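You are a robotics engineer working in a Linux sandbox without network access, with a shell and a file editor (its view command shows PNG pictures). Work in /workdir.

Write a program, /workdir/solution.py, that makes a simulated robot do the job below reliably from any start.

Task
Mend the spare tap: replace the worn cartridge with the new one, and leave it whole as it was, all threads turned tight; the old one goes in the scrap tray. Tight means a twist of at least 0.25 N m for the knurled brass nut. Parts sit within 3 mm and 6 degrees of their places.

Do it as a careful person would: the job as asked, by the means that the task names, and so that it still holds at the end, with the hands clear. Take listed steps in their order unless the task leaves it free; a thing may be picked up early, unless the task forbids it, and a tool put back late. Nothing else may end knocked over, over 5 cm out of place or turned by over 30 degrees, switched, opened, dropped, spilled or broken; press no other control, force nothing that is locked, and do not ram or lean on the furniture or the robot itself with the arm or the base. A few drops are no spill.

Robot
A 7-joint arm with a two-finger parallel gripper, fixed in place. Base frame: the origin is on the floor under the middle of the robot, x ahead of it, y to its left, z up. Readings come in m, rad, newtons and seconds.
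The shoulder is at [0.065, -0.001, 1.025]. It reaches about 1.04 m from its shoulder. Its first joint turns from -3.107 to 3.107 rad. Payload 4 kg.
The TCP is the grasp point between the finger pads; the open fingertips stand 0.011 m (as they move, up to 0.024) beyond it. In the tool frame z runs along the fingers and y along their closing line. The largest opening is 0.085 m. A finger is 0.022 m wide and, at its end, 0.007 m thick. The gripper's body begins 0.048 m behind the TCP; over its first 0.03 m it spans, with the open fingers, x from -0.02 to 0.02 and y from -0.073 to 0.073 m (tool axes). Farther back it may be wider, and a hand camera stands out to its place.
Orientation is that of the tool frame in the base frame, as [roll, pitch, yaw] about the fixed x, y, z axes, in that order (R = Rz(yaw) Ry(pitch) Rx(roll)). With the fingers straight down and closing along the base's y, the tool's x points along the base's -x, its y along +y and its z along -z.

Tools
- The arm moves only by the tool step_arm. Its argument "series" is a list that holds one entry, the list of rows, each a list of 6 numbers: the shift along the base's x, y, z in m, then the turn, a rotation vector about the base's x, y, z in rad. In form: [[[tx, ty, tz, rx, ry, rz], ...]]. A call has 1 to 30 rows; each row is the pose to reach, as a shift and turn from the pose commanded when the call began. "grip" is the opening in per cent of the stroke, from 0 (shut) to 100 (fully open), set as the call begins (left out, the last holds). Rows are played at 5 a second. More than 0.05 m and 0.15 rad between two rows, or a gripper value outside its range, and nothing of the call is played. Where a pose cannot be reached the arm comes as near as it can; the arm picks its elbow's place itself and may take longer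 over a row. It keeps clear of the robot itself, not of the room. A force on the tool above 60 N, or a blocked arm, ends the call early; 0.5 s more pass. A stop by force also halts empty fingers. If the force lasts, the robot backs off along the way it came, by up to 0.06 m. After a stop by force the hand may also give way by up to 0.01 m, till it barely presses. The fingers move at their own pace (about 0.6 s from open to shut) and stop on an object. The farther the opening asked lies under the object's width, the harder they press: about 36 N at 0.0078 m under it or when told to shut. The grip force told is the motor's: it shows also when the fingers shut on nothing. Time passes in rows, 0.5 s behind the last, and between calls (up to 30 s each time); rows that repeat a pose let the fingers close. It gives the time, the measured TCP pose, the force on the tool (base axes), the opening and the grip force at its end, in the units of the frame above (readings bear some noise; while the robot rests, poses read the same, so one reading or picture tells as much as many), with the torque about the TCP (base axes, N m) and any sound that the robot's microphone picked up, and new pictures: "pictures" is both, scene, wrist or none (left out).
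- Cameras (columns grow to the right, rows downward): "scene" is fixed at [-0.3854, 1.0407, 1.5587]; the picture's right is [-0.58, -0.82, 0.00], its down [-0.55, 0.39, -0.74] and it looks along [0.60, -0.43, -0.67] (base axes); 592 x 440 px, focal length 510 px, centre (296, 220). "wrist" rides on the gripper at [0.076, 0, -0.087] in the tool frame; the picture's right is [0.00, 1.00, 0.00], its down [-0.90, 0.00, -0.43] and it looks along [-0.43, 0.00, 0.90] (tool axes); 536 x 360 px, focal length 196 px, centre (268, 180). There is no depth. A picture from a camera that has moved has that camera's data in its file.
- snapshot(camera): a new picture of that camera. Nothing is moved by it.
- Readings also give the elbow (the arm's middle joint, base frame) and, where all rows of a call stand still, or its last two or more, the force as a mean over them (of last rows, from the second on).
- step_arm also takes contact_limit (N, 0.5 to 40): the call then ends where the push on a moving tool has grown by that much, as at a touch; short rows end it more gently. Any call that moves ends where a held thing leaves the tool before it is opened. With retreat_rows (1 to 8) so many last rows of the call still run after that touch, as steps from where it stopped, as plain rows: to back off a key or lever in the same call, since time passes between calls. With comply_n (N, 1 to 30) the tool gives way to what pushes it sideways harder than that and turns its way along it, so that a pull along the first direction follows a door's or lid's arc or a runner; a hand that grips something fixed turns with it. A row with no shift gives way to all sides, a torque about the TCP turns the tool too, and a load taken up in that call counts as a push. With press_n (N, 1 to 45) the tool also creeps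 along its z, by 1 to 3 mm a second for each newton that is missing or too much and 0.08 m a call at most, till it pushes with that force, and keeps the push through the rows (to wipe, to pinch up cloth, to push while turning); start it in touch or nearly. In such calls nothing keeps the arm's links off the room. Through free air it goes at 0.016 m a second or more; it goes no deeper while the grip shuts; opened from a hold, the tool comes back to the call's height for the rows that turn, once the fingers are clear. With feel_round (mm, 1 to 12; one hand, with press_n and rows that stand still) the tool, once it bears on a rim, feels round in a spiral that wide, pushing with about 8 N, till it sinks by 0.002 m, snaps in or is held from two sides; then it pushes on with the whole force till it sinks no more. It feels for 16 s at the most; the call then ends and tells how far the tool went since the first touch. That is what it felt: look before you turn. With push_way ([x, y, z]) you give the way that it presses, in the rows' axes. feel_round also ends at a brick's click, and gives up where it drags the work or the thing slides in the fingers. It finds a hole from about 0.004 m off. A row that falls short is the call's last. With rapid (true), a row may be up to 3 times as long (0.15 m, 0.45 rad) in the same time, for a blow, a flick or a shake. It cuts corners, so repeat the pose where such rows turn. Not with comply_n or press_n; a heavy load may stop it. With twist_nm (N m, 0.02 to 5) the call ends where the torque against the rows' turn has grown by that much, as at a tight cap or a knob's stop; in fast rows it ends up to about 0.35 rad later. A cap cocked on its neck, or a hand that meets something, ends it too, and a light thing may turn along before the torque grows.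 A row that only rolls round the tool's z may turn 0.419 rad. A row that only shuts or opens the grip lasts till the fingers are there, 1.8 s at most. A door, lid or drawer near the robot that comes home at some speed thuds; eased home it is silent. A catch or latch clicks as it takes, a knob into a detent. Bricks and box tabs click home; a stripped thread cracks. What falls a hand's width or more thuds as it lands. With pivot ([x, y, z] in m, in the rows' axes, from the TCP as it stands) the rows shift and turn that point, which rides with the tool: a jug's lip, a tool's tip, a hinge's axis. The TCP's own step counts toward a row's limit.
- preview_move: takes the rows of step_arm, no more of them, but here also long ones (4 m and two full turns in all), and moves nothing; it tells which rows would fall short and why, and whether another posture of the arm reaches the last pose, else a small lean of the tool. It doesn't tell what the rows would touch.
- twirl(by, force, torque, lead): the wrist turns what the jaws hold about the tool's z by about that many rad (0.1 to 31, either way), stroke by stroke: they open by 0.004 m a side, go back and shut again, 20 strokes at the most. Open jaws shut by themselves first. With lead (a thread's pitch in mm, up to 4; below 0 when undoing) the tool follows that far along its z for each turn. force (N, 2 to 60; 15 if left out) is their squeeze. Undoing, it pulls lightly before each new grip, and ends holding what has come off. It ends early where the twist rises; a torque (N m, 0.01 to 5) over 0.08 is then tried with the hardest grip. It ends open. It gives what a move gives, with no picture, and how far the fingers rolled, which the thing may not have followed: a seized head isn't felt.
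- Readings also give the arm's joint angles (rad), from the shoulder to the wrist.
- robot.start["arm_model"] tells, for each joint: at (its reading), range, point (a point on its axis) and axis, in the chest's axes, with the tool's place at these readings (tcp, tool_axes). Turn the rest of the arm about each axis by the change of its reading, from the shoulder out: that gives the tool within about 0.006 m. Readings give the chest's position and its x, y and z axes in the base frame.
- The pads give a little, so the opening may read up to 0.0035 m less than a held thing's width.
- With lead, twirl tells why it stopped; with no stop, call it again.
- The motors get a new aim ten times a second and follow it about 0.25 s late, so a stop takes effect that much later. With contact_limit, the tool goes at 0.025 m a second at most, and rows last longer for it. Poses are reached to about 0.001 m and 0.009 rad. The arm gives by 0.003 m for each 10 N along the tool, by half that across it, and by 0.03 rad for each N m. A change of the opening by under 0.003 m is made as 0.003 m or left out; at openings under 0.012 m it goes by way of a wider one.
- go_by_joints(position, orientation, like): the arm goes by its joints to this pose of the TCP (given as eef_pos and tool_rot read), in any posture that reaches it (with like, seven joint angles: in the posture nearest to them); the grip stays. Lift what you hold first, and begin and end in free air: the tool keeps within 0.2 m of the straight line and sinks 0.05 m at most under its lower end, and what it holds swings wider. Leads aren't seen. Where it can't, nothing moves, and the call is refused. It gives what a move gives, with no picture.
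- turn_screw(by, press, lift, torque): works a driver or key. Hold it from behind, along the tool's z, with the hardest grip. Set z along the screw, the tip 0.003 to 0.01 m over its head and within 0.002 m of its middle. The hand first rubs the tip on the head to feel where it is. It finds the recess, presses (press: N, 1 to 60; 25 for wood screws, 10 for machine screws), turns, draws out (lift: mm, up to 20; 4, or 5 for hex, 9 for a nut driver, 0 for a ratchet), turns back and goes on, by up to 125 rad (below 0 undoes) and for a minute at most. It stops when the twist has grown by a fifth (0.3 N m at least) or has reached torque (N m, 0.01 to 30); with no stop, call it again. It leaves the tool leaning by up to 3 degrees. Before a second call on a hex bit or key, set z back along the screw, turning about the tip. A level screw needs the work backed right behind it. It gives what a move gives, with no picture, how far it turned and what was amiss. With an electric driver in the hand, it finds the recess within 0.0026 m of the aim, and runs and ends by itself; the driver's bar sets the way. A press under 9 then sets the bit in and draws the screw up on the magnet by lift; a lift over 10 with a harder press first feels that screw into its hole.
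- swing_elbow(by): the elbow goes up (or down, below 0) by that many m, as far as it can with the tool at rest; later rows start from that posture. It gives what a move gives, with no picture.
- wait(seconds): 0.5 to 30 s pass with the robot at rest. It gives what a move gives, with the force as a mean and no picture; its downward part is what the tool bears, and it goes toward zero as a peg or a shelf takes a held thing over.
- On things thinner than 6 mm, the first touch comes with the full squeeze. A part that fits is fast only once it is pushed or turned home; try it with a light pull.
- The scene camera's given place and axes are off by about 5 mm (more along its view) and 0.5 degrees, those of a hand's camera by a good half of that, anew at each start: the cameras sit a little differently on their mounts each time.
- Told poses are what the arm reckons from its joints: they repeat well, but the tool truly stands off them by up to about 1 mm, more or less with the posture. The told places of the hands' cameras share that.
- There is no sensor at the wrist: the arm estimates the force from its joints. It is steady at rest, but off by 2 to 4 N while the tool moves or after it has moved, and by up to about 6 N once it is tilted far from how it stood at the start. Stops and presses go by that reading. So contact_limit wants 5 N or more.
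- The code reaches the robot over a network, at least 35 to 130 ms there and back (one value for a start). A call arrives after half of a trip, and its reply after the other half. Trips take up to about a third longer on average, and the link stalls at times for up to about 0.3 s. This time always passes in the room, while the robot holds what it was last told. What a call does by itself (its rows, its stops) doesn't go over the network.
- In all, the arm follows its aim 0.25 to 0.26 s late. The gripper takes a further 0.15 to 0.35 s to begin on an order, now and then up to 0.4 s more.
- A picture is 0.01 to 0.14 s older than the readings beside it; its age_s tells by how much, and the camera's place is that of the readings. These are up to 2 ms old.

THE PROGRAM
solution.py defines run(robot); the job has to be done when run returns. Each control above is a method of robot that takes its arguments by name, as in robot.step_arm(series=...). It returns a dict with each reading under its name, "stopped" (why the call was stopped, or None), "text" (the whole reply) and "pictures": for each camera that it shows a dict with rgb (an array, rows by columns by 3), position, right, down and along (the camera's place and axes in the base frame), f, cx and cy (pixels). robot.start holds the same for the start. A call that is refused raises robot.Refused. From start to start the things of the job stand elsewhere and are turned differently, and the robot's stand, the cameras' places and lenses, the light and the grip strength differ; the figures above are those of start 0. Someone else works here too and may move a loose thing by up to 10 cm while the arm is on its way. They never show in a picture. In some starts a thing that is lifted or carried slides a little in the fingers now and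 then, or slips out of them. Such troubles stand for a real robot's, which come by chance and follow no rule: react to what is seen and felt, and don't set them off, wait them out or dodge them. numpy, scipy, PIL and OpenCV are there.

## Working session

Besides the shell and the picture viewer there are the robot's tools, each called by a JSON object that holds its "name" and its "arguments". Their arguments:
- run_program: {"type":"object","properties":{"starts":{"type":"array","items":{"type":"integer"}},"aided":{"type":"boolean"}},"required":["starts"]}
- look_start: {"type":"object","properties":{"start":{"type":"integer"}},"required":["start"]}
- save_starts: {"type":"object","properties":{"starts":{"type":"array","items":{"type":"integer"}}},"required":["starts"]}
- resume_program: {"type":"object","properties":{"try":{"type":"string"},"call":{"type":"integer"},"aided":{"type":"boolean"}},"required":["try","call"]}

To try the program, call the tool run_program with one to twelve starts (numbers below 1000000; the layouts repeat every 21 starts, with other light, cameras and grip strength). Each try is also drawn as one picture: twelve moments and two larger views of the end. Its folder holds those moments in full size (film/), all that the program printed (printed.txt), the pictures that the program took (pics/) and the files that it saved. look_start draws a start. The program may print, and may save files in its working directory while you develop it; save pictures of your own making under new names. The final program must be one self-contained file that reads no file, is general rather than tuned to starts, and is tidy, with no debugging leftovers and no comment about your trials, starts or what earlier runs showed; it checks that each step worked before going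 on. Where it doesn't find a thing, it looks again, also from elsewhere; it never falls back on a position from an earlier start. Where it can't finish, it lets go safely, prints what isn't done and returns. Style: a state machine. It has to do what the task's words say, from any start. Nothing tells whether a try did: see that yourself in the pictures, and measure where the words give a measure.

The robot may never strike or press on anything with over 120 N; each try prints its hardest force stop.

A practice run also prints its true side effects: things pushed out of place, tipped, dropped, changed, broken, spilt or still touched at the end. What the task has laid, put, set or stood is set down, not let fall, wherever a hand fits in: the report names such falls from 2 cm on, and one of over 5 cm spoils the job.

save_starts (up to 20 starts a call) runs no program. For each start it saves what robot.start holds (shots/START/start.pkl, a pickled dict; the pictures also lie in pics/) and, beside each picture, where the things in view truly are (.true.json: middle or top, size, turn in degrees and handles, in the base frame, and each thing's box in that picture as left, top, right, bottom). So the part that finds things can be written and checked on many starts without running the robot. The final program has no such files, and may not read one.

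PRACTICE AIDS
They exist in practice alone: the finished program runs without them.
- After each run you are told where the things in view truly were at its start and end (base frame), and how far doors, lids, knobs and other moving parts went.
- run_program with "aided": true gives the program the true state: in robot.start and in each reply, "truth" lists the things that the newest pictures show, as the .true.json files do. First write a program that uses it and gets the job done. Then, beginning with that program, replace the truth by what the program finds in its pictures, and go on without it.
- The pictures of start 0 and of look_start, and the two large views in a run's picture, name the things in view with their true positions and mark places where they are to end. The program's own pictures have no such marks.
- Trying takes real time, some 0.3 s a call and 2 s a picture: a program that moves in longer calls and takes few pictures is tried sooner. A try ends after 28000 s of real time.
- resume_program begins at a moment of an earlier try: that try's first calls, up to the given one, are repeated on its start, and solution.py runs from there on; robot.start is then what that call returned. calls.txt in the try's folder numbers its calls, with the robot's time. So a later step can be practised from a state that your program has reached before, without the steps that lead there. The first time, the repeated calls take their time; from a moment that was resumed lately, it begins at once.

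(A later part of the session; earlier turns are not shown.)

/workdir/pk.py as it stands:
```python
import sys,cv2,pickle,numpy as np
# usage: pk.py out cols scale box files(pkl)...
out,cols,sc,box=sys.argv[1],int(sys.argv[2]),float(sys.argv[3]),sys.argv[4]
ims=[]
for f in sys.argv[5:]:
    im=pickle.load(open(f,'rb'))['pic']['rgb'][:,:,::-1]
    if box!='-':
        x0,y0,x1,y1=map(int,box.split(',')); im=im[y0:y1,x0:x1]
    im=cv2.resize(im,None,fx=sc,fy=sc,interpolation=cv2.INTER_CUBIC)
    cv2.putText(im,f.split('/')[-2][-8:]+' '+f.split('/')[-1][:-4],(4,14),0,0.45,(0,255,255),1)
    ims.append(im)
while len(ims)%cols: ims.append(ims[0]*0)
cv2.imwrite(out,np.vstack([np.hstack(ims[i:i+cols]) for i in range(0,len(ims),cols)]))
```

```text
    [{'name': 'chrome dome', 'centre': [0.52, 0.418, 0.879], 'size': [0.056, 0.056, 0.043], 'yaw': -63.0, 'tilt': 0, 'foot_top_z': [0.858, 0.901]}]
[612.9] recover dome (pic 32)
[615.3] take_off dome (pic 32)
   search 0.015 0.43 2 z 0.7364
   search 0.015 0.11 8 z 0.7382
   tap [0.5219, 0.4162] err [1.5, -1.4] spout err -0.4 4
   search 0.005 0.41 1 z 0.8538
      ['heard: pop']  [0.5217, 0.416, 0.936]
[626.6] fit dome (pic 33)
   search 0.015 0.58 2 z 0.7399
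   tap [0.5212, 0.4181] err [0.9, 0.4] spout err -0.5 3
   hold 0.5 d [1.7, 0.4, 2.2] [-1.9, -0.0] err [-1.4, 0.5, 2.1] tilt 0
   lowered, excess 26.9 gap 0.056 38.2 F [-2.5, -0.2, 2.8]
FIT: the dome stays 27 mm above its seat
[638.5] fit dome (pic 34)
   search 0.015 0.6 0 z 0.7399
   tap [0.5212, 0.4181] err [0.9, 0.5] spout err -0.3 3
   hold 0.49 d [0.0, 0.0, -0.4] [-1.5, -0.0] err [-0.8, 1.2, 1.4] tilt 0
   lowered, excess -inf gap 0.056 37.2 F [-1.4, -2.6, 6.7]
[652.1] press dome (pic 35)
      ['heard: snap'] 21 [0.5217, 0.4183, 0.9248]
[664.4] inspect dome (pic 35)
   search 0.015 0.44 2 z 0.7368
   search 0.015 0.11 9 z 0.737
   tap [0.5215, 0.4163] err [1.2, -1.4] spout err -0.4 4
   search 0.005 0.42 1 z 0.8539
   TRUE [0.858, 0.901] tilt 0 yaw-tap -5
[665.9] pick_up lever (pic 36)
   grasp turn 0.0 lean 0 release 0 ease 0.03
   rest lever 0.015 False 0.4 [0.3, 0.6151, 0.7395] 0.0 67 err [1.5, -0.4, -0.5] tilt 0 -113.0 [0.311, 0.645, 0.756] 0.2
   grasp turn -0.03 lean 0 release 0 ease 0.03
[684.1] fit lever (pic 37)
   search 0.015 0.38 2 z 0.7392
   tap [0.5211, 0.4179] err [0.8, 0.3] spout err -0.4 4
   hold 0.49 d [-0.3, 0.5, -0.5] [0.7, 0.3] err [-1.1, 0.4, -0.6] tilt 0
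   lowered, excess 0.1 gap 0.044 37.3 F [0.5, -0.9, 2.3]
[694.9] press lever (pic 38)
      ['heard: snap'] 27 [0.5215, 0.4176, 0.9504]
[709.6] inspect lever (pic 38)
   search 0.015 0.37 1 z 0.7391
   search 0.015 0.2 16 z 0.7422
   tap [0.5214, 0.417] err [1.1, -0.7] spout err -0.5 5
   search 0.005 0.44 0 z 0.9004
   TRUE [0.901, 0.934] tilt 0 yaw-tap -1
[711.1] leave lever (pic 39)
The tap is mended.

start 53: the program ran to its end; ended at 667 s after 350 calls; force stops 0; side effects: none; picture: runs/020_start53/film.png
truly, at the start (base frame, m): spare tap middle [0.206, 0.577, 0.806], turned 5.0 degrees; new cartridge middle [0.041, 0.757, 0.781], turned 171.0 degrees; chrome dome middle [0.259, 0.582, 0.879], turned 5.0 degrees; tap lever middle [0.227, 0.579, 0.918], turned 5.0 degrees; scrap top [0.496, 0.253, 0.744], turned -63.0 degrees
truly, at the end (base frame, m): spare tap middle [0.206, 0.577, 0.806], turned 5.0 degrees; chrome dome middle [0.259, 0.581, 0.879], turned 5.0 degrees; tap lever middle [0.227, 0.579, 0.918], turned 5.0 degrees; worn cartridge middle [0.499, 0.252, 0.78], turned -112.0 degrees; scrap top [0.496, 0.253, 0.744], turned -63.0 degrees
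95] [1.3, -5.4, -0.6] -0.02 0.0484
   roll -5.4 488.3 j 0.429 -2.7 [0.2589, 0.5811, 0.8889] [0.1, -1.6, 1.1] -0.18 0.0488
   roll -5.4 505.1 j 0.412 -2.712 [0.259, 0.5821, 0.8865] [3.6, 0.7, -0.3] -0.12 0.0484
   roll -2.03 515.4 j 0.03 -1.197 [0.2597, 0.5815, 0.8866] [2.3, -1.9, 1.0] 0.08 0.0484
   twirl (5, 0.35) True 533.7 ['fingers rolled: 1.169', 'strokes: 3', 'stopped: the twist at the wrist rose to the torque asked for'] [0.2593, 0.5815, 0.8866] [0.46, -0.04, 0.01]
   twirl (0.5, 0.35) True 557.1 ['fingers rolled: 0.0', 'strokes: 2', 'stopped: the twist at the wrist rose to the torque asked for'] [0.2589, 0.5819, 0.8868] [0.06, 0.24, -0.15]
[558.8] inspect nut (pic 28)
   search 0.015 0.5 0 z 0.7402
   search 0.015 0.14 1 z 0.7419
   tap [0.2583, 0.5823] err [-1.0, 0.7] spout err 0.3 3
   search 0.005 0.45 1 z 0.859
   TRUE [0.861, 0.89] tilt 0 yaw-tap -21
[568.1] pick_up dome (pic 29)
   grasp turn 0.0 lean 0 release 0 ease 0.03
   rest dome 0.015 False 0.45 [0.42, 0.4954, 0.739] 0.0 0 err [-1.0, -0.6, -1.0] tilt 0 -86.0 [0.421, 0.496, 0.761] 0.2
   grasp turn 0.0 lean 0 release 0 ease 0.03
[586.3] fit dome (pic 30)
   search 0.015 0.53 0 z 0.741
   tap [0.258, 0.5824] err [-1.3, 0.8] spout err -0.2 3
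   hold 0.5 d [1.2, -0.0, -1.1] [0.8, 0.0] err [0.3, 0.2, -0.2] tilt 0
   lowered, excess 0.1 gap 0.0557 31.9 F [1.5, -1.9, 2.3]
[602.4] press dome (pic 31)
      ['heard: snap'] 21 [0.259, 0.5829, 0.9246]
[613.5] inspect dome (pic 31)
   search 0.015 0.46 2 z 0.7378
   search 0.015 0.1 10 z 0.7368
   tap [0.2591, 0.5814] err [-0.2, -0.3] spout err 0.0 4
   search 0.005 0.44 0 z 0.8557
   TRUE [0.858, 0.901] tilt 0 yaw-tap 0
[615.0] pick_up lever (pic 32)
   grasp turn -0.28 lean 0 release 0 ease 0.03
   rest lever 0.015 False 0.5 [0.2845, 0.4203, 0.7396] 0.0 46 err [-0.3, 0.3, -0.4] tilt 0 -134.0 [0.307, 0.443, 0.756] 0.1
   grasp turn -0.28 lean 0 release 0 ease 0.03
[634.2] fit lever (pic 33)
   search 0.015 0.45 1 z 0.7394
   tap [0.2585, 0.5824] err [-0.8, 0.7] spout err 0.0 4
   hold 0.49 d [0.8, 0.4, -1.4] [0.9, 0.3] err [0.2, 0.5, -0.9] tilt 0
   lowered, excess 0.9 gap 0.044 31.3 F [1.4, -1.0, 0.0]
[647.2] press lever (pic 34)
      ['heard: snap'] 21 [0.2589, 0.5827, 0.9502]
[659.3] inspect lever (pic 34)
   search 0.015 0.4 1 z 0.7402
   search 0.015 0.25 16 z 0.74
   tap [0.2587, 0.5815] err [-0.6, -0.2] spout err -0.1 5
   search 0.005 0.45 0 z 0.9013
   TRUE [0.901, 0.934] tilt 0 yaw-tap 0
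[660.8] leave lever (pic 35)
The tap is mended.

start 55: the program ran to its end; ended at 695 s after 392 calls; force stops 0; side effects: none; picture: runs/020_start55/film.png
truly, at the start (base frame, m): spare tap middle [0.281, 0.492, 0.806], turned -59.0 degrees; new cartridge middle [0.04, 0.766, 0.781], turned -41.0 degrees; chrome dome middle [0.309, 0.446, 0.879], turned -59.0 degrees; tap lever middle [0.292, 0.474, 0.918], turned -59.0 degrees; scrap top [0.528, 0.297, 0.744], turned -37.0 degrees; scrap tray middle [0.528, 0.297, 0.755], turned -37.0 degrees
truly, at the end (base frame, m): spare tap middle [0.281, 0.492, 0.806], turned -59.0 degrees; chrome dome middle [0.309, 0.446, 0.879], turned -114.0 degrees; tap lever middle [0.292, 0.473, 0.918], turned -59.0 degrees; worn cartridge middle [0.53, 0.296, 0.78], turned -148.0 degrees; scrap top [0.528, 0.297, 0.744], turned -37.0 degrees; scrap tray middle [0.528, 0.297, 0.755], turned -37.0 degrees
 dome', 'centre': [0.488, 0.552, 0.761], 'size': [0.056, 0.056, 0.043], 'yaw': -114.0, 'tilt': 0, 'foot_top_z': [0.74, 0.783]}]
[586.1] recover dome (pic 34)
[589.3] pick_up dome (pic 34)
   grasp turn 0.4 lean 0 release 0 ease 0.03
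   rest dome 0.015 True 0.2 [0.4483, 0.5277, 0.7391] 1.6 -160 err [-38.7, -24.3, -0.9] tilt 0 -114.0 [0.487, 0.552, 0.761] 1.5
   rest dome 0.16 False 0.31 [0.4861, 0.5524, 0.7415] 0.0 0 err [-0.9, 0.4, 1.5] tilt 0 -114.0 [0.487, 0.552, 0.761] 0.5
   rest dome 0.12 False 0.26 [0.1956, 0.4029, 0.776] 0.0 0 err [-291.4, -149.1, 36.0] tilt 0 -114.0 [0.487, 0.552, 0.761] 0.4
   grasp turn 1.2 lean 0 release 0 ease 0.027
   rest dome 0.015 True 0.36 [0.4862, 0.5523, 0.7403] 0.0 0 err [-0.8, 0.3, 0.3] tilt 0 -114.0 [0.487, 0.552, 0.761] 1.2
   grasp turn 1.2 lean 0 release 0 ease 0.028
[615.3] fit dome (pic 37)
   search 0.015 0.43 1 z 0.741
   tap [0.3075, 0.4468] err [-1.1, 0.6] spout err -0.3 3
   hold 0.55 d [-0.6, 0.0, 1.3] [0.2, 0.0] err [-0.1, -0.5, 0.7] tilt 0
   lowered, excess 27.5 gap 0.0552 29.6 F [0.7, -0.1, -1.2]
FIT: the dome stays 28 mm above its seat
[627.6] fit dome (pic 38)
   search 0.015 0.42 0 z 0.741
   tap [0.3078, 0.4465] err [-0.8, 0.3] spout err -0.4 3
   hold 0.58 d [-0.7, 0.4, 0.6] [0.6, -0.0] err [-1.5, -0.5, 0.8] tilt 1
   lowered, excess -1.4 gap 0.0552 29.3 F [1.3, -0.3, 1.2]
[639.5] press dome (pic 39)
      ['heard: snap'] 21 [0.3084, 0.4468, 0.9237]
[649.7] inspect dome (pic 39)
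   search 0.015 0.46 1 z 0.7378
   search 0.015 0.11 9 z 0.7368
   tap [0.3082, 0.4454] err [-0.3, -0.7] spout err -0.2 4
   search 0.005 0.41 0 z 0.8555
   TRUE [0.858, 0.901] tilt 0 yaw-tap -55
[651.1] pick_up lever (pic 40)
   grasp turn 0.01 lean 0 release 0 ease 0.03
   rest lever 0.015 False 0.42 [0.4804, 0.4663, 0.7397] 0.0 49 err [-1.1, -0.2, -0.3] tilt 0 -130.0 [0.502, 0.491, 0.756] 0.2
   grasp turn 0.02 lean 0 release 0 ease 0.03
[667.2] fit lever (pic 41)
   search 0.015 0.48 1 z 0.7395
   tap [0.3083, 0.4462] err [-0.3, 0.0] spout err -0.2 4
   hold 0.52 d [0.6, 0.4, -1.7] [0.3, 0.4] err [0.9, 0.1, -2.4] tilt 1
   lowered, excess 1.2 gap 0.044 29.7 F [1.4, 0.0, 0.7]
[678.0] press lever (pic 42)
      ['heard: snap'] 21 [0.3088, 0.4467, 0.9498]
[690.0] inspect lever (pic 42)
   search 0.015 0.43 1 z 0.7393
   search 0.015 0.25 1 z 0.7386
   tap [0.3082, 0.4452] err [-0.4, -0.9] spout err 0.0 5
   search 0.005 0.48 0 z 0.9006
   TRUE [0.901, 0.934] tilt 0 yaw-tap 0
[691.4] leave lever (pic 43)
The tap is mended.

start 56: the program ran to its end; ended at 787 s after 381 calls; force stops 0; side effects: none; picture: runs/020_start56/film.png
truly, at the start (base frame, m): spare tap middle [0.466, 0.505, 0.806], turned -80.0 degrees; new cartridge middle [0.179, 0.727, 0.781], turned -61.0 degrees; chrome dome middle [0.476, 0.452, 0.879], turned -80.0 degrees; tap lever middle [0.47, 0.484, 0.918], turned -80.0 degrees; scrap top [0.593, 0.241, 0.744], turned -45.0 degrees; scrap tray middle [0.593, 0.241, 0.755], turned -45.0 degrees
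truly, at the end (base frame, m): spare tap middle [0.466, 0.504, 0.806], turned -80.0 degrees; new cartridge middle [0.475, 0.452, 0.88], turned -49.0 degrees; knurled brass nut middle [0.475, 0.452, 0.875], turned -42.0 degrees; chrome dome middle [0.328, 0.48, 0.761], turned -8.0 degrees; tap lever middle [0.36, 0.627, 0.756], turned -113.0 degrees; worn cartridge middle [0.597, 0.242, 0.78], turned -156.0 degrees; scrap top [0.593, 0.241, 0.744], turned -45.0 degrees
True 0.18 [0.3321, 0.2549, 0.742] 1.6 131 err [4.1, -225.1, 2.0] tilt 0 -8.0 [0.328, 0.48, 0.761] 1.0
   rest dome 0.16 False 0.2 [0.2916, 0.2078, 0.742] 0.0 0 err [-36.4, -272.2, 2.0] tilt 0 -8.0 [0.328, 0.48, 0.761] 0.5
   rest dome 0.12 False 0.04 [0.3469, 0.3842, 0.776] 0.0 0 err [18.9, -95.8, 36.0] tilt 0 -8.0 [0.328, 0.48, 0.761] 0.1
   rest dome 0.16 True 0.46 [0.2819, 0.317, 0.7419] 1.6 -135 err [-46.1, -163.0, 1.9] tilt 0 -8.0 [0.328, 0.48, 0.761] 9.0
   rest dome 0.12 True 0.12 [0.3685, 0.3691, 0.776] 1.6 43 err [40.5, -110.9, 36.0] tilt 0 -8.0 [0.328, 0.48, 0.761] 4.6
   grasp turn 2.85 lean -0.18 release 1.2 ease 0.03
   rest dome 0.015 True 0.17 [0.2671, 0.3155, 0.7417] 1.6 135 err [-60.9, -164.5, 1.7] tilt 0 -8.0 [0.328, 0.48, 0.761] 1.5
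   rest dome 0.16 False 0.18 [0.2507, 0.2498, 0.7418] 0.0 0 err [-77.3, -230.2, 1.8] tilt 0 -8.0 [0.328, 0.48, 0.761] 0.3
   rest dome 0.12 False 0.02 [0.3504, 0.377, 0.776] 0.0 0 err [22.4, -103.0, 36.0] tilt 0 -8.0 [0.328, 0.48, 0.761] 0.1
   rest dome 0.16 True 0.44 [0.2423, 0.3562, 0.7419] 1.6 -136 err [-85.7, -123.8, 1.9] tilt 0 -8.0 [0.328, 0.48, 0.761] 9.7
   rest dome 0.12 True 0.15 [0.4433, 0.3756, 0.776] 1.6 96 err [115.3, -104.4, 36.0] tilt 0 -8.0 [0.328, 0.48, 0.761] 2.8
   grasp turn 2.81 lean -0.37 release 1.2 ease 0.03
   rest dome 0.015 True 0.15 [0.2336, 0.3412, 0.7418] 1.6 36 err [-94.4, -138.8, 1.8] tilt 0 -8.0 [0.328, 0.48, 0.761] 1.1
   rest dome 0.16 False 0.0 [0.1917, 0.2647, 0.7421] 0.0 0 err [-136.3, -215.3, 2.1] tilt 0 -8.0 [0.328, 0.48, 0.761] 0.5
   rest dome 0.12 False 0.02 [0.349, 0.3812, 0.7761] 0.0 0 err [21.0, -98.8, 36.1] tilt 0 -8.0 [0.328, 0.48, 0.761] 0.2
   rest dome 0.16 True 0.41 [0.1956, 0.4034, 0.7419] 1.6 -135 err [-132.4, -76.6, 1.9] tilt 0 -8.0 [0.328, 0.48, 0.761] 8.9
   rest dome 0.12 True 0.23 [0.4352, 0.3857, 0.776] 1.6 86 err [107.2, -94.3, 36.0] tilt 0 -8.0 [0.328, 0.48, 0.761] 4.4
   grasp turn 2.67 lean -0.37 release 1.2 ease 0.03
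   rest dome 0.015 True 0.16 [0.184, 0.3909, 0.742] 1.6 38 err [-144.0, -89.1, 2.0] tilt 0 -8.0 [0.328, 0.48, 0.761] 1.0
   rest dome 0.16 False 0.2 [0.1853, 0.3171, 0.742] 0.0 0 err [-142.7, -162.9, 2.0] tilt 0 -8.0 [0.328, 0.48, 0.761] 0.3
   rest dome 0.16 True 0.48 [0.135, 0.4637, 0.7419] 1.6 -135 err [-193.0, -16.3, 1.9] tilt 0 -8.0 [0.328, 0.48, 0.761] 8.0
PICK_UP: the dome is not to be seen
[775.9] give_up dome (pic 47)
[785.6] leave dome (pic 47)
Not done: the dome is not home on the tap; the lever is not home on the tap.

start 57: the program ran to its end; ended at 782 s after 415 calls; force stops 0; side effects: none; picture: runs/020_start57/film.png
truly, at the start (base frame, m): spare tap middle [0.324, 0.534, 0.806], turned -4.0 degrees; new cartridge middle [0.04, 0.804, 0.781], turned 33.0 degrees; chrome dome middle [0.377, 0.531, 0.879], turned -4.0 degrees; tap lever middle [0.345, 0.533, 0.918], turned -4.0 degrees; scrap top [0.493, 0.351, 0.744], turned -64.0 degrees; scrap tray middle [0.493, 0.351, 0.755], turned -64.0 degrees
truly, at the end (base frame, m): spare tap middle [0.324, 0.534, 0.806], turned -4.0 degrees; chrome dome middle [0.377, 0.53, 0.879], turned 7.0 degrees; tap lever middle [0.345, 0.533, 0.918], turned -5.0 degrees; worn cartridge middle [0.492, 0.351, 0.78], turned -98.0 degrees; scrap top [0.493, 0.351, 0.744], turned -64.0 degrees; scrap tray middle [0.493, 0.351, 0.755], turned -64.0 degrees
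, 0.056, 0.043], 'yaw': 7.0, 'tilt': 0, 'foot_top_z': [0.858, 0.901]}]
[643.3] recover dome (pic 31)
[645.8] take_off dome (pic 31)
   search 0.015 0.45 1 z 0.7388
   search 0.015 0.13 9 z 0.7393
   tap [0.3782, 0.5305] err [0.9, 0.2] spout err -0.3 4
   search 0.005 0.43 2 z 0.8547
      ['heard: pop']  [0.3776, 0.5311, 0.9352]
[655.8] fit dome (pic 32)
   search 0.015 0.62 1 z 0.7403
   tap [0.3776, 0.5316] err [0.2, 1.3] spout err -0.1 3
   hold 0.5 d [0.4, 0.4, 0.0] [0.6, 0.0] err [-0.1, 0.3, -0.1] tilt 0
   lowered, excess 0.2 gap 0.0553 35.8 F [0.4, -0.8, 3.1]
[668.7] press dome (pic 33)
      ['heard: snap'] 21 [0.3782, 0.5319, 0.9246]
[681.4] inspect dome (pic 33)
   search 0.015 0.46 2 z 0.7381
   search 0.015 0.12 9 z 0.7391
   tap [0.3785, 0.53] err [1.2, -0.3] spout err -0.5 4
   search 0.005 0.44 2 z 0.8544
   TRUE [0.858, 0.901] tilt 0 yaw-tap 11
[682.9] pick_up lever (pic 34)
   grasp turn 0.0 lean 0 release 0 ease 0.03
   rest lever 0.015 False 0.04 [0.1374, 0.6528, 0.74] 0.0 -57 err [-38.6, -73.2, 0.0] tilt 0 -90.0 [0.176, 0.758, 0.756] 0.2
   rest lever 0.16 False 0.35 [0.1765, 0.7261, 0.7419] 0.0 88 err [0.5, 0.1, 1.9] tilt 0 -90.0 [0.176, 0.758, 0.756] 0.4
   grasp turn 0.13 lean 0.3 release 0.3 ease 0.03
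   rest lever 0.015 True 0.55 [0.1763, 0.7265, 0.7415] 0.0 90 err [0.3, 0.5, 1.5] tilt 0 -90.0 [0.176, 0.758, 0.756] 2.4
   grasp turn 0.16 lean 0.3 release 0.3 ease 0.03
[713.3] set_down lever (pic 37)
   spot [0.12, 0.66, 0.74] radius 0.663 edge 0.161 tall 0.263 turn 0.0 ease 0.03
   hold 0.53 d [-0.8, 0.3, 1.4] [1.1, 0.0] err [-0.3, 0.2, -0.3] tilt 0
   lowered, excess 2.2 gap 0.044 35.3 F [0.1, -1.7, 2.2]
[730.0] pick_up lever (pic 38)
   grasp turn 0.0 lean 0 release 0 ease 0.03
   rest lever 0.015 False 0.52 [0.1201, 0.659, 0.7398] 0.0 86 err [0.4, -0.0, -0.2] tilt 0 -94.0 [0.122, 0.691, 0.756] 0.2
   grasp turn 0.02 lean 0 release 0 ease 0.03
[749.0] fit lever (pic 39)
   search 0.015 0.47 2 z 0.7396
   tap [0.3781, 0.532] err [0.7, 1.7] spout err -0.5 4
   hold 0.52 d [-0.2, 0.6, -1.2] [1.4, 0.5] err [-0.2, 1.1, -0.9] tilt 0
   lowered, excess 1.0 gap 0.044 35.2 F [-0.9, -1.6, 1.6]
[762.1] press lever (pic 40)
      ['heard: snap'] 21 [0.3787, 0.5312, 0.9503]
[774.8] inspect lever (pic 40)
   search 0.015 0.38 1 z 0.7398
   search 0.015 0.23 14 z 0.7411
   tap [0.3778, 0.5307] err [0.5, 0.4] spout err -0.3 5
   search 0.005 0.48 0 z 0.9007
   TRUE [0.901, 0.934] tilt 0 yaw-tap -1
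[776.3] leave lever (pic 41)
The tap is mended.

start 58: the program ran to its end; ended at 633 s after 349 calls; force stops 0; side effects: none; picture: runs/020_start58/film.png
truly, at the start (base frame, m): spare tap middle [0.175, 0.517, 0.806], turned -74.0 degrees; new cartridge middle [0.017, 0.815, 0.781], turned -74.0 degrees; chrome dome middle [0.19, 0.465, 0.879], turned -74.0 degrees; tap lever middle [0.181, 0.496, 0.918], turned -74.0 degrees; scrap top [0.385, 0.359, 0.744], turned -36.0 degrees; scrap tray middle [0.385, 0.359, 0.755], turned -36.0 degrees
truly, at the end (base frame, m): spare tap middle [0.175, 0.517, 0.806], turned -74.0 degrees; chrome dome middle [0.19, 0.465, 0.879], turned -82.0 degrees; tap lever middle [0.181, 0.496, 0.918], turned -74.0 degrees; worn cartridge middle [0.386, 0.36, 0.78], turned -132.0 degrees; scrap top [0.385, 0.359, 0.744], turned -36.0 degrees; scrap tray middle [0.385, 0.359, 0.755], turned -36.0 degrees
asked for'] [0.1896, 0.4657, 0.8865] [-0.37, 0.49, 0.18]
   twirl (0.5, 0.35) True 531.2 ['fingers rolled: 0.017', 'strokes: 2', 'stopped: the twist at the wrist rose to the torque asked for'] [0.1893, 0.4667, 0.8855] [-0.09, 0.21, 0.07]
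[532.1] inspect nut (pic 29)
   search 0.015 0.57 0 z 0.7406
   search 0.015 0.13 0 z 0.741
   tap [0.1899, 0.4655] err [0.2, 0.9] spout err 0.5 3
   search 0.005 0.52 0 z 0.8608
   TRUE [0.861, 0.89] tilt 0 yaw-tap -72
[540.1] pick_up dome (pic 30)
   grasp turn -0.28 lean 0 release 0 ease 0.03
   rest dome 0.015 False 0.04 [0.4456, 0.4865, 0.7399] 0.0 0 err [-37.4, 35.5, -0.1] tilt 0 -143.0 [0.483, 0.451, 0.761] 0.2
   rest dome 0.16 False 0.35 [0.498, 0.4373, 0.7417] 0.0 0 err [-1.0, 1.3, 1.7] tilt 0 -144.0 [0.499, 0.436, 0.761] 0.6
   rest dome 0.12 False 0.28 [0.1796, 0.4146, 0.7759] 0.0 0 err [-319.4, -21.4, 35.9] tilt 0 -144.0 [0.499, 0.436, 0.761] 0.6
   grasp turn 0.0 lean 0 release 0 ease 0.03
   rest dome 0.015 True 0.37 [0.4989, 0.4354, 0.7406] 0.0 0 err [-0.1, -0.6, 0.6] tilt 0 -144.0 [0.499, 0.436, 0.761] 1.5
   grasp turn 0.0 lean 0 release 0 ease 0.03
[565.8] fit dome (pic 33)
   search 0.015 0.61 0 z 0.74
   tap [0.1899, 0.4654] err [0.2, 0.8] spout err 0.4 3
   hold 0.54 d [0.1, 0.3, -0.3] [1.3, 0.0] err [0.3, -0.2, -0.8] tilt 0
   lowered, excess 1.1 gap 0.0552 33.4 F [1.2, 1.1, -0.1]
[579.3] press dome (pic 34)
      ['heard: snap'] 21 [0.1905, 0.4651, 0.9243]
[590.9] inspect dome (pic 34)
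   search 0.015 0.5 2 z 0.7364
   search 0.015 0.11 9 z 0.7371
   tap [0.1907, 0.4634] err [1.0, -2.2] spout err 0.2 4
   search 0.005 0.47 0 z 0.8541
   TRUE [0.858, 0.901] tilt 0 yaw-tap -8
[592.4] pick_up lever (pic 35)
   grasp turn 0.01 lean 0 release 0 ease 0.03
   rest lever 0.015 False 0.44 [0.3449, 0.5257, 0.7399] 0.0 62 err [-0.0, -1.0, -0.1] tilt 0 -118.0 [0.36, 0.555, 0.756] 0.2
   grasp turn 0.01 lean 0 release 0 ease 0.03
[607.4] fit lever (pic 36)
   search 0.015 0.43 2 z 0.7388
   tap [0.1903, 0.4653] err [0.6, -0.3] spout err 0.2 4
   hold 0.48 d [0.3, 0.1, -1.9] [1.1, 0.4] err [-0.1, 0.2, -2.1] tilt 0
   lowered, excess 1.3 gap 0.044 33.6 F [0.6, 0.3, 0.2]
[617.4] press lever (pic 37)
      ['heard: snap'] 21 [0.1902, 0.4656, 0.9502]
[628.1] inspect lever (pic 37)
   search 0.015 0.37 1 z 0.739
   search 0.015 0.24 17 z 0.7395
   tap [0.1901, 0.4639] err [0.4, -1.6] spout err 0.5 5
   search 0.005 0.43 1 z 0.9016
   TRUE [0.901, 0.934] tilt 0 yaw-tap 0
[629.5] leave lever (pic 38)
The tap is mended.

start 60: the program ran to its end; ended at 676 s after 340 calls; force stops 0; side effects: none; picture: runs/020_start60/film.png
truly, at the start (base frame, m): spare tap middle [0.231, 0.613, 0.806], turned -8.0 degrees; new cartridge middle [0.073, 0.815, 0.781], turned -130.0 degrees; chrome dome middle [0.284, 0.606, 0.879], turned -8.0 degrees; tap lever middle [0.252, 0.611, 0.918], turned -8.0 degrees; scrap top [0.448, 0.338, 0.744], turned -42.0 degrees
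truly, at the end (base frame, m): spare tap middle [0.231, 0.613, 0.806], turned -8.0 degrees; chrome dome middle [0.284, 0.606, 0.879], turned -8.0 degrees; tap lever middle [0.252, 0.611, 0.918], turned -8.0 degrees; worn cartridge middle [0.45, 0.337, 0.78], turned -112.0 degrees; scrap top [0.448, 0.338, 0.744], turned -42.0 degrees; scrap tray middle [0.449, 0.338, 0.755], turned -42.0 degrees
98] [2.0, -4.2, 1.8] -0.08 0.048
   roll -5.4 493.4 j 0.415 -2.698 [0.2845, 0.6058, 0.8884] [1.7, -4.3, 1.1] 0.06 0.0483
   roll -5.4 508.5 j 0.414 -2.698 [0.2843, 0.606, 0.8871] [3.2, -4.6, 0.9] -0.06 0.0486
   roll -2.03 519.2 j 0.068 -1.159 [0.2855, 0.606, 0.8864] [2.1, -2.8, 2.9] 0.11 0.048
   twirl (5, 0.35) True 538.6 ['fingers rolled: 1.169', 'strokes: 3', 'stopped: the twist at the wrist rose to the torque asked for'] [0.2847, 0.6062, 0.8875] [0.04, 0.14, -0.06]
   twirl (0.5, 0.35) True 561.9 ['fingers rolled: 0.017', 'strokes: 2', 'stopped: the twist at the wrist rose to the torque asked for'] [0.2842, 0.6066, 0.888] [0.13, 0.21, -0.13]
[562.9] inspect nut (pic 28)
   search 0.015 0.58 1 z 0.7405
   search 0.015 0.14 0 z 0.7418
   tap [0.2844, 0.6066] err [0.4, 1.1] spout err 0.5 3
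   search 0.005 0.51 1 z 0.86
   TRUE [0.861, 0.89] tilt 0 yaw-tap -3
[572.0] pick_up dome (pic 29)
   grasp turn 0.0 lean 0 release 0 ease 0.03
   rest dome 0.015 False 0.41 [0.3302, 0.4493, 0.7394] 0.0 0 err [0.2, 0.3, -0.6] tilt 0 -93.0 [0.33, 0.449, 0.761] 0.2
   grasp turn 0.0 lean 0 release 0 ease 0.03
[592.6] fit dome (pic 30)
   search 0.015 0.64 0 z 0.7404
   tap [0.2845, 0.6066] err [0.5, 1.1] spout err 0.4 3
   hold 0.48 d [-0.2, 0.3, -0.6] [0.5, 0.0] err [-1.0, 0.4, -0.4] tilt 0
   lowered, excess 0.2 gap 0.0557 34.1 F [3.0, -0.8, 1.2]
[607.8] press dome (pic 31)
      ['heard: snap'] 21 [0.2845, 0.6067, 0.9245]
[621.0] inspect dome (pic 31)
   search 0.015 0.46 1 z 0.7374
   search 0.015 0.11 9 z 0.7368
   tap [0.2854, 0.6058] err [1.4, 0.2] spout err 0.3 4
   search 0.005 0.45 1 z 0.8545
   TRUE [0.858, 0.901] tilt 0 yaw-tap 0
[622.5] pick_up lever (pic 32)
   grasp turn -0.56 lean 0 release 0 ease 0.03
   rest lever 0.015 False 0.47 [0.4501, 0.5101, 0.7398] 0.0 20 err [0.9, -0.4, -0.2] tilt 0 -159.0 [0.479, 0.522, 0.756] 0.2
   grasp turn -0.56 lean 0 release 0 ease 0.03
[643.1] fit lever (pic 33)
   search 0.015 0.49 1 z 0.7394
   tap [0.2844, 0.6067] err [0.4, 1.1] spout err 0.3 4
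   hold 0.54 d [-1.2, 0.4, -0.4] [1.2, 0.9] err [-1.3, -0.2, -0.1] tilt 0
   lowered, excess 0.4 gap 0.0442 33.5 F [1.9, -2.5, 2.0]
[657.3] press lever (pic 34)
      ['heard: snap'] 21 [0.2844, 0.6067, 0.9503]
[669.2] inspect lever (pic 34)
   search 0.015 0.4 0 z 0.7401
   search 0.015 0.24 14 z 0.7402
   tap [0.2844, 0.6065] err [0.5, 0.9] spout err 0.1 5
   search 0.005 0.47 0 z 0.901
   TRUE [0.901, 0.934] tilt 0 yaw-tap 0
[670.8] leave lever (pic 35)
The tap is mended.

start 61: the program ran to its end; ended at 937 s after 327 calls; force stops 0; side effects: none; picture: runs/020_start61/film.png
truly, at the start (base frame, m): spare tap middle [0.381, 0.567, 0.806], turned -5.0 degrees; new cartridge middle [0.193, 0.731, 0.781], turned -88.0 degrees; chrome dome middle [0.434, 0.562, 0.879], turned -5.0 degrees; tap lever middle [0.402, 0.565, 0.918], turned -5.0 degrees; scrap top [0.583, 0.284, 0.744], turned -35.0 degrees; scrap tray middle [0.583, 0.284, 0.755], turned -35.0 degrees
truly, at the end (base frame, m): spare tap middle [0.381, 0.567, 0.806], turned -5.0 degrees; new cartridge middle [0.434, 0.562, 0.88], turned -13.0 degrees; red washer middle [0.434, 0.562, 0.884], turned -3.0 degrees; knurled brass nut middle [0.569, 0.436, 0.755], turned -164.0 degrees; chrome dome middle [0.375, 0.435, 0.761], turned 153.0 degrees; tap lever middle [0.472, 0.412, 0.756], turned -135.0 degrees; worn cartridge middle [0.582, 0.284, 0.78], turned -107.0 degrees; scrap top [0.583, 0.284, 0.744], turned -35.0 degrees
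 True 0.0 [0.2739, 0.4463, 0.776] 0.0 0 err [-295.1, 10.3, 36.0] tilt 0 -164.0 [0.569, 0.436, 0.755] 1.0
   rest nut 0.5 False 0.48 [0.5681, 0.4348, 0.7419] 0.0 0 err [-0.9, -1.2, 1.9] tilt 0 -164.0 [0.569, 0.436, 0.755] 0.5
   rest nut 0.12 False 0.18 [0.44, 0.6158, 0.7759] 0.0 0 err [-129.0, 179.8, 35.9] tilt 0 -164.0 [0.569, 0.436, 0.755] 0.2
   rest nut 0.5 True 0.48 [0.5681, 0.4348, 0.7419] 0.0 0 err [-0.9, -1.2, 1.9] tilt 0 -164.0 [0.569, 0.436, 0.755] 7.1
   rest nut 0.12 True 0.2 [0.4284, 0.5556, 0.7759] 1.6 -181 err [-140.6, 119.6, 35.9] tilt 0 -164.0 [0.569, 0.436, 0.755] 1.2
   rest nut 0.5 False 0.55 [0.5668, 0.4342, 0.7419] 0.0 0 err [-2.2, -1.8, 1.9] tilt 0 -164.0 [0.569, 0.436, 0.755] 0.3
   rest nut 0.12 False 0.13 [0.4615, 0.5859, 0.7761] 0.0 0 err [-107.5, 149.9, 36.1] tilt 0 -164.0 [0.569, 0.436, 0.755] 0.1
   rest nut 0.5 True 0.55 [0.5668, 0.4342, 0.7419] 0.0 0 err [-2.2, -1.8, 1.9] tilt 0 -164.0 [0.569, 0.436, 0.755] 8.2
   rest nut 0.12 True 0.21 [0.4562, 0.5594, 0.7761] 1.6 -67 err [-112.8, 123.4, 36.1] tilt 0 -164.0 [0.569, 0.436, 0.755] 1.4
   rest nut 0.5 False 0.45 [0.5691, 0.4351, 0.742] 0.0 0 err [0.1, -0.9, 2.0] tilt 0 -164.0 [0.569, 0.436, 0.755] 0.5
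   rest nut 0.12 False 0.18 [0.429, 0.6283, 0.776] 0.0 0 err [-140.0, 192.3, 36.0] tilt 0 -164.0 [0.569, 0.436, 0.755] 0.2
   rest nut 0.5 True 0.45 [0.5691, 0.4351, 0.742] 0.0 0 err [0.1, -0.9, 2.0] tilt 0 -164.0 [0.569, 0.436, 0.755] 6.2
   rest nut 0.12 True 0.23 [0.4325, 0.5849, 0.7761] 1.6 -170 err [-136.5, 148.9, 36.1] tilt 0 -164.0 [0.569, 0.436, 0.755] 1.5
   rest nut 0.5 False 0.11 [0.4964, 0.5698, 0.7418] 0.0 0 err [-72.6, 133.8, 1.8] tilt 0 -164.0 [0.569, 0.436, 0.755] 0.4
   rest nut 0.12 False 0.18 [0.4878, 0.5801, 0.7761] 0.0 0 err [-81.2, 144.1, 36.1] tilt 0 -164.0 [0.569, 0.436, 0.755] 0.2
   rest nut 0.5 True 0.19 [0.4967, 0.5952, 0.7421] 1.6 106 err [-72.3, 159.2, 2.1] tilt 0 -164.0 [0.569, 0.436, 0.755] 6.8
   rest nut 0.12 True 0.27 [0.5118, 0.4436, 0.776] 1.6 92 err [-57.2, 7.6, 36.0] tilt 0 -164.0 [0.569, 0.436, 0.755] 1.9
   rest nut 0.5 False 0.12 [0.5888, 0.2922, 0.742] 0.0 0 err [19.8, -143.8, 2.0] tilt 0 -164.0 [0.569, 0.436, 0.755] 0.3
   rest nut 0.5 True 0.13 [0.5785, 0.3572, 0.742] 1.6 -141 err [9.5, -78.8, 2.0] tilt 0 -164.0 [0.569, 0.436, 0.755] 4.0
PICK_UP: the nut is not to be seen
[929.7] give_up nut (pic 68)
[935.5] leave nut (pic 68)
Not done: the nut is not home on the tap; the dome is not home on the tap; the lever is not home on the tap.

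start 62: the program ran to its end; ended at 596 s after 311 calls; force stops 0; side effects: none; picture: runs/020_start62/film.png
truly, at the start (base frame, m): spare tap middle [0.315, 0.466, 0.806], turned -64.0 degrees; new cartridge middle [-0.038, 0.659, 0.781], turned 102.0 degrees; chrome dome middle [0.338, 0.418, 0.879], turned -64.0 degrees; tap lever middle [0.325, 0.447, 0.918], turned -64.0 degrees; scrap top [0.453, 0.18, 0.744], turned -30.0 degrees; scrap tray middle [0.453, 0.18, 0.755], turned -30.0 degrees
truly, at the end (base frame, m): spare tap middle [0.316, 0.466, 0.806], turned -64.0 degrees; chrome dome middle [0.339, 0.418, 0.879], turned -67.0 degrees; tap lever middle [0.325, 0.447, 0.918], turned -65.0 degrees; worn cartridge middle [0.454, 0.18, 0.78], turned -155.0 degrees; scrap top [0.453, 0.18, 0.744], turned -30.0 degrees; scrap tray middle [0.453, 0.18, 0.755], turned -30.0 degrees
.9] 0.0 0.0485
   roll -5.4 423.1 j 0.485 -2.688 [0.3392, 0.4187, 0.8884] [-0.1, -1.3, 0.2] 0.03 0.0488
   roll -5.4 440.4 j 0.487 -2.698 [0.3391, 0.4187, 0.8872] [0.5, -1.9, -0.7] -0.01 0.0481
   roll -2.03 452.0 j 0.056 -1.265 [0.3402, 0.4174, 0.8865] [2.0, -3.7, -0.4] 0.13 0.0488
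   twirl (5, 0.35) True 472.8 ['fingers rolled: 1.641', 'strokes: 3', 'stopped: the twist at the wrist rose to the torque asked for'] [0.3391, 0.4174, 0.8863] [0.12, -0.32, -0.08]
   twirl (0.5, 0.35) True 488.5 ['fingers rolled: 0.017', 'strokes: 2', 'stopped: the twist at the wrist rose to the torque asked for'] [0.3387, 0.4186, 0.8864] [-0.08, -0.23, 0.05]
[489.4] inspect nut (pic 26)
   search 0.015 0.56 0 z 0.7404
   search 0.015 0.14 1 z 0.7414
   tap [0.3389, 0.419] err [-0.5, 1.1] spout err -0.9 3
   search 0.005 0.51 1 z 0.8601
   TRUE [0.861, 0.89] tilt 0 yaw-tap -42
[498.1] pick_up dome (pic 27)
   grasp turn -0.8 lean 0 release 0 ease 0.03
   rest dome 0.015 False 0.54 [0.4649, 0.4802, 0.7394] 0.0 0 err [-0.1, 0.2, -0.6] tilt 0 -177.0 [0.465, 0.48, 0.761] 0.2
   grasp turn -0.8 lean 0 release 0 ease 0.03
[519.9] fit dome (pic 28)
   search 0.015 0.53 0 z 0.7403
   tap [0.339, 0.4191] err [-0.5, 1.2] spout err -1.0 3
   hold 0.47 d [0.5, 0.4, -0.4] [1.1, -0.0] err [-0.1, 0.6, 0.2] tilt 0
   lowered, excess -0.5 gap 0.056 35.9 F [0.6, 1.0, 2.1]
[535.7] press dome (pic 29)
      ['heard: snap'] 21 [0.3398, 0.4194, 0.9245]
[548.0] inspect dome (pic 29)
   search 0.015 0.49 1 z 0.7383
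   search 0.015 0.1 2 z 0.7419
   tap [0.3391, 0.4181] err [-0.4, 0.2] spout err -0.8 4
   search 0.005 0.44 0 z 0.856
   TRUE [0.858, 0.901] tilt 0 yaw-tap -3
[549.0] pick_up lever (pic 30)
   grasp turn -0.0 lean 0 release 0 ease 0.03
   rest lever 0.015 False 0.47 [0.5252, 0.4057, 0.74] 0.0 41 err [0.3, 0.7, -0.0] tilt 0 -139.0 [0.549, 0.426, 0.756] 0.2
   grasp turn -0.0 lean 0 release 0 ease 0.03
[567.7] fit lever (pic 31)
   search 0.015 0.41 1 z 0.7395
   tap [0.3394, 0.4186] err [-0.1, 0.7] spout err -0.8 4
   hold 0.49 d [-0.1, 0.5, -1.0] [0.9, 0.2] err [-0.6, 0.8, -0.9] tilt 0
   lowered, excess 0.1 gap 0.0441 35.2 F [-0.4, 0.2, 1.0]
[579.1] press lever (pic 32)
      ['heard: snap'] 21 [0.3391, 0.4189, 0.9504]
[590.6] inspect lever (pic 32)
   search 0.015 0.43 1 z 0.7394
   search 0.015 0.23 1 z 0.7394
   tap [0.3393, 0.4175] err [-0.1, -0.4] spout err -0.9 5
   search 0.005 0.48 0 z 0.9006
   TRUE [0.901, 0.934] tilt 0 yaw-tap -1
[592.1] leave lever (pic 33)
The tap is mended.
```

```bash
cd /workdir
for r in runs/020_*; do echo == $r; grep -n "^[A-Z_]*: \|MOVED" $r/printed.txt | cut -c1-150 | uniq -c -f1 | head -8; done
```

```text
== runs/020_start42
      1 28:SET_DOWN: the lever slipped out of the fingers
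      1 110:PICK_UP: the nut slipped out of the fingers
      1 185:PRESS: the arm was stopped: stopped in row 1: the held thing left the tool; the commanded pose is now the measured one
== runs/020_start49
      1 48:SET_DOWN: the nut slipped out of the fingers
     12 119:PICK_UP: the fingers met something above the nut
      1 208:RECOVER: too many attempts at RECOVER
== runs/020_start51
== runs/020_start52
      1 135:FIT: the dome stays 24 mm above its seat
      1 143:PRESS: the arm was stopped: stopped in row 1: the held thing left the tool; the commanded pose is now the measured one
      1 158:FIT: the dome stays 27 mm above its seat
== runs/020_start53
== runs/020_start55
      1 82:FIT: the new cartridge stays 24 mm above its seat
      1 113:PICK_UP: the nut slipped out of the fingers
      1 147:PICK_UP: the fingers met something above the dome
      1 164:FIT: the dome stays 28 mm above its seat
== runs/020_start56
      1 82:FIT: the new cartridge stays 23 mm above its seat
      1 88:FIT: the new cartridge stays 22 mm above its seat
      1 94:FIT: the new cartridge stays 23 mm above its seat
      1 152:PICK_UP: the fingers missed the dome
      1 187:PICK_UP: the dome is not to be seen
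== runs/020_start57
      1 137:PRESS: the arm was stopped: stopped in row 1: the held thing left the tool; the commanded pose is now the measured one
== runs/020_start58
== runs/020_start60
== runs/020_start61
      1 248:PICK_UP: the nut is not to be seen
== runs/020_start62
```

```bash
cd /workdir && grep -n "pick_up nut" -A14 runs/020_start61/printed.txt | cut -c1-170 | head -24; echo; grep -n "pick_up dome" -A12 runs/020_start56/printed.txt | cut -c1-170 | head -16
```

```text
103:[434.0] pick_up nut (pic 26)
104-   grasp turn -1.2 lean 0 release 0 ease 0.03
105-   rest nut 0.015 False 0.27 [0.569, 0.4362, 0.7393] 0.0 0 err [-0.0, 0.2, -0.7] tilt 0 -164.0 [0.569, 0.436, 0.755] 0.2
106-   rest nut 0.16 False 0.47 [0.5692, 0.4351, 0.7416] 0.0 0 err [0.2, -0.9, 1.6] tilt 0 -164.0 [0.569, 0.436, 0.755] 0.3
107-   rest nut 0.12 False 0.18 [0.3726, 0.6055, 0.7759] 0.0 0 err [-196.4, 169.5, 35.9] tilt 0 -164.0 [0.569, 0.436, 0.755] 0.3
108-   grasp turn -1.2 lean 0 release 0 ease 0.03
109-   rest nut 0.015 True 0.25 [0.5692, 0.4362, 0.7401] 0.0 0 err [0.2, 0.2, 0.1] tilt 0 -164.0 [0.569, 0.436, 0.755] 1.5
110-   rest nut 0.16 False 0.49 [0.5693, 0.4355, 0.7415] 0.0 0 err [0.3, -0.5, 1.5] tilt 0 -164.0 [0.569, 0.436, 0.755] 0.3
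111-   rest nut 0.12 False 0.19 [0.3734, 0.6054, 0.776] 0.0 0 err [-195.6, 169.4, 36.0] tilt 0 -164.0 [0.569, 0.436, 0.755] 0.3
112-   rest nut 0.16 True 0.49 [0.5693, 0.4355, 0.7415] 0.0 0 err [0.3, -0.5, 1.5] tilt 0 -164.0 [0.569, 0.436, 0.755] 6.2
113-   rest nut 0.12 True 0.21 [0.3966, 0.6009, 0.7761] 1.6 52 err [-172.4, 164.9, 36.1] tilt 0 -164.0 [0.569, 0.436, 0.755] 4.5
114-   rest nut 0.16 False 0.54 [0.5698, 0.4362, 0.7419] 0.0 0 err [0.8, 0.2, 1.9] tilt 0 -164.0 [0.569, 0.436, 0.755] 0.2
115-   rest nut 0.12 False 0.0 [0.2741, 0.4465, 0.776] 0.0 0 err [-294.9, 10.5, 36.0] tilt 0 -164.0 [0.569, 0.436, 0.755] 0.1
116-   rest nut 0.16 True 0.54 [0.5698, 0.4362, 0.7419] 0.0 0 err [0.8, 0.2, 1.9] tilt 0 -164.0 [0.569, 0.436, 0.755] 5.3
117-   rest nut 0.12 True 0.0 [0.2741, 0.4465, 0.776] 0.0 0 err [-294.9, 10.5, 36.0] tilt 0 -164.0 [0.569, 0.436, 0.755] 1.8

144:[588.1] pick_up dome (pic 32)
145-   grasp turn 1.8 lean 0 release 0 ease 0.03
146-   rest dome 0.015 False 0.3 [0.329, 0.4804, 0.7395] 0.0 0 err [1.0, 0.4, -0.5] tilt 0 -8.0 [0.328, 0.48, 0.761] 0.1
147-   rest dome 0.16 False 0.28 [0.2308, 0.3396, 0.742] 0.0 0 err [-97.2, -140.4, 2.0] tilt 0 -8.0 [0.328, 0.48, 0.761] 0.5
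148-   rest dome 0.12 False 0.13 [0.519, 0.4401, 0.776] 0.0 0 err [191.0, -39.9, 36.0] tilt 0 -8.0 [0.328, 0.48, 0.761] 0.4
149-   grasp turn 0.0 lean 0 release 0 ease 0.03
150-   rest dome 0.015 True 0.42 [0.2131, 0.3226, 0.742] 1.6 -43 err [-114.9, -157.4, 2.0] tilt 0 -8.0 [0.328, 0.48, 0.761] 1.5
151-   grasp turn -1.87 lean -0.37 release 1.2 ease 0.03
152-PICK_UP: the fingers missed the dome
153-   at [0.2157, 0.3193, 0.7811] 0.0 24.3 None []
154-    [{'name': 'chrome dome', 'centre': [0.328, 0.48, 0.761], 'size': [0.056, 0.056, 0.043], 'yaw': -8.0, 'tilt': 0, 'foot_top_z': [0.74, 0.783]}]
155-[621.1] recover dome (pic 35)
156:[625.3] pick_up dome (pic 35)
157-   grasp turn -1.87 lean -0.37 release 1.2 ease 0.03
158-   rest dome 0.015 True 0.22 [0.201, 0.3182, 0.7429] 1.6 45 err [-127.0, -161.8, 2.9] tilt 0 -8.0 [0.328, 0.48, 0.761] 1.4
159-   rest dome 0.16 False 0.19 [0.2557, 0.2593, 0.742] 0.0 0 err [-72.3, -220.7, 2.0] tilt 0 -8.0 [0.328, 0.48, 0.761] 0.3
```

```bash
cd /workdir && python pk.py tmp/a.png 3 1 - runs/020_start61/026_* runs/020_start56/032_* runs/020_start56/033_* runs/020_start56/034_* runs/020_start51/027_* runs/020_start55/034_*
```

```text
(no output)
```

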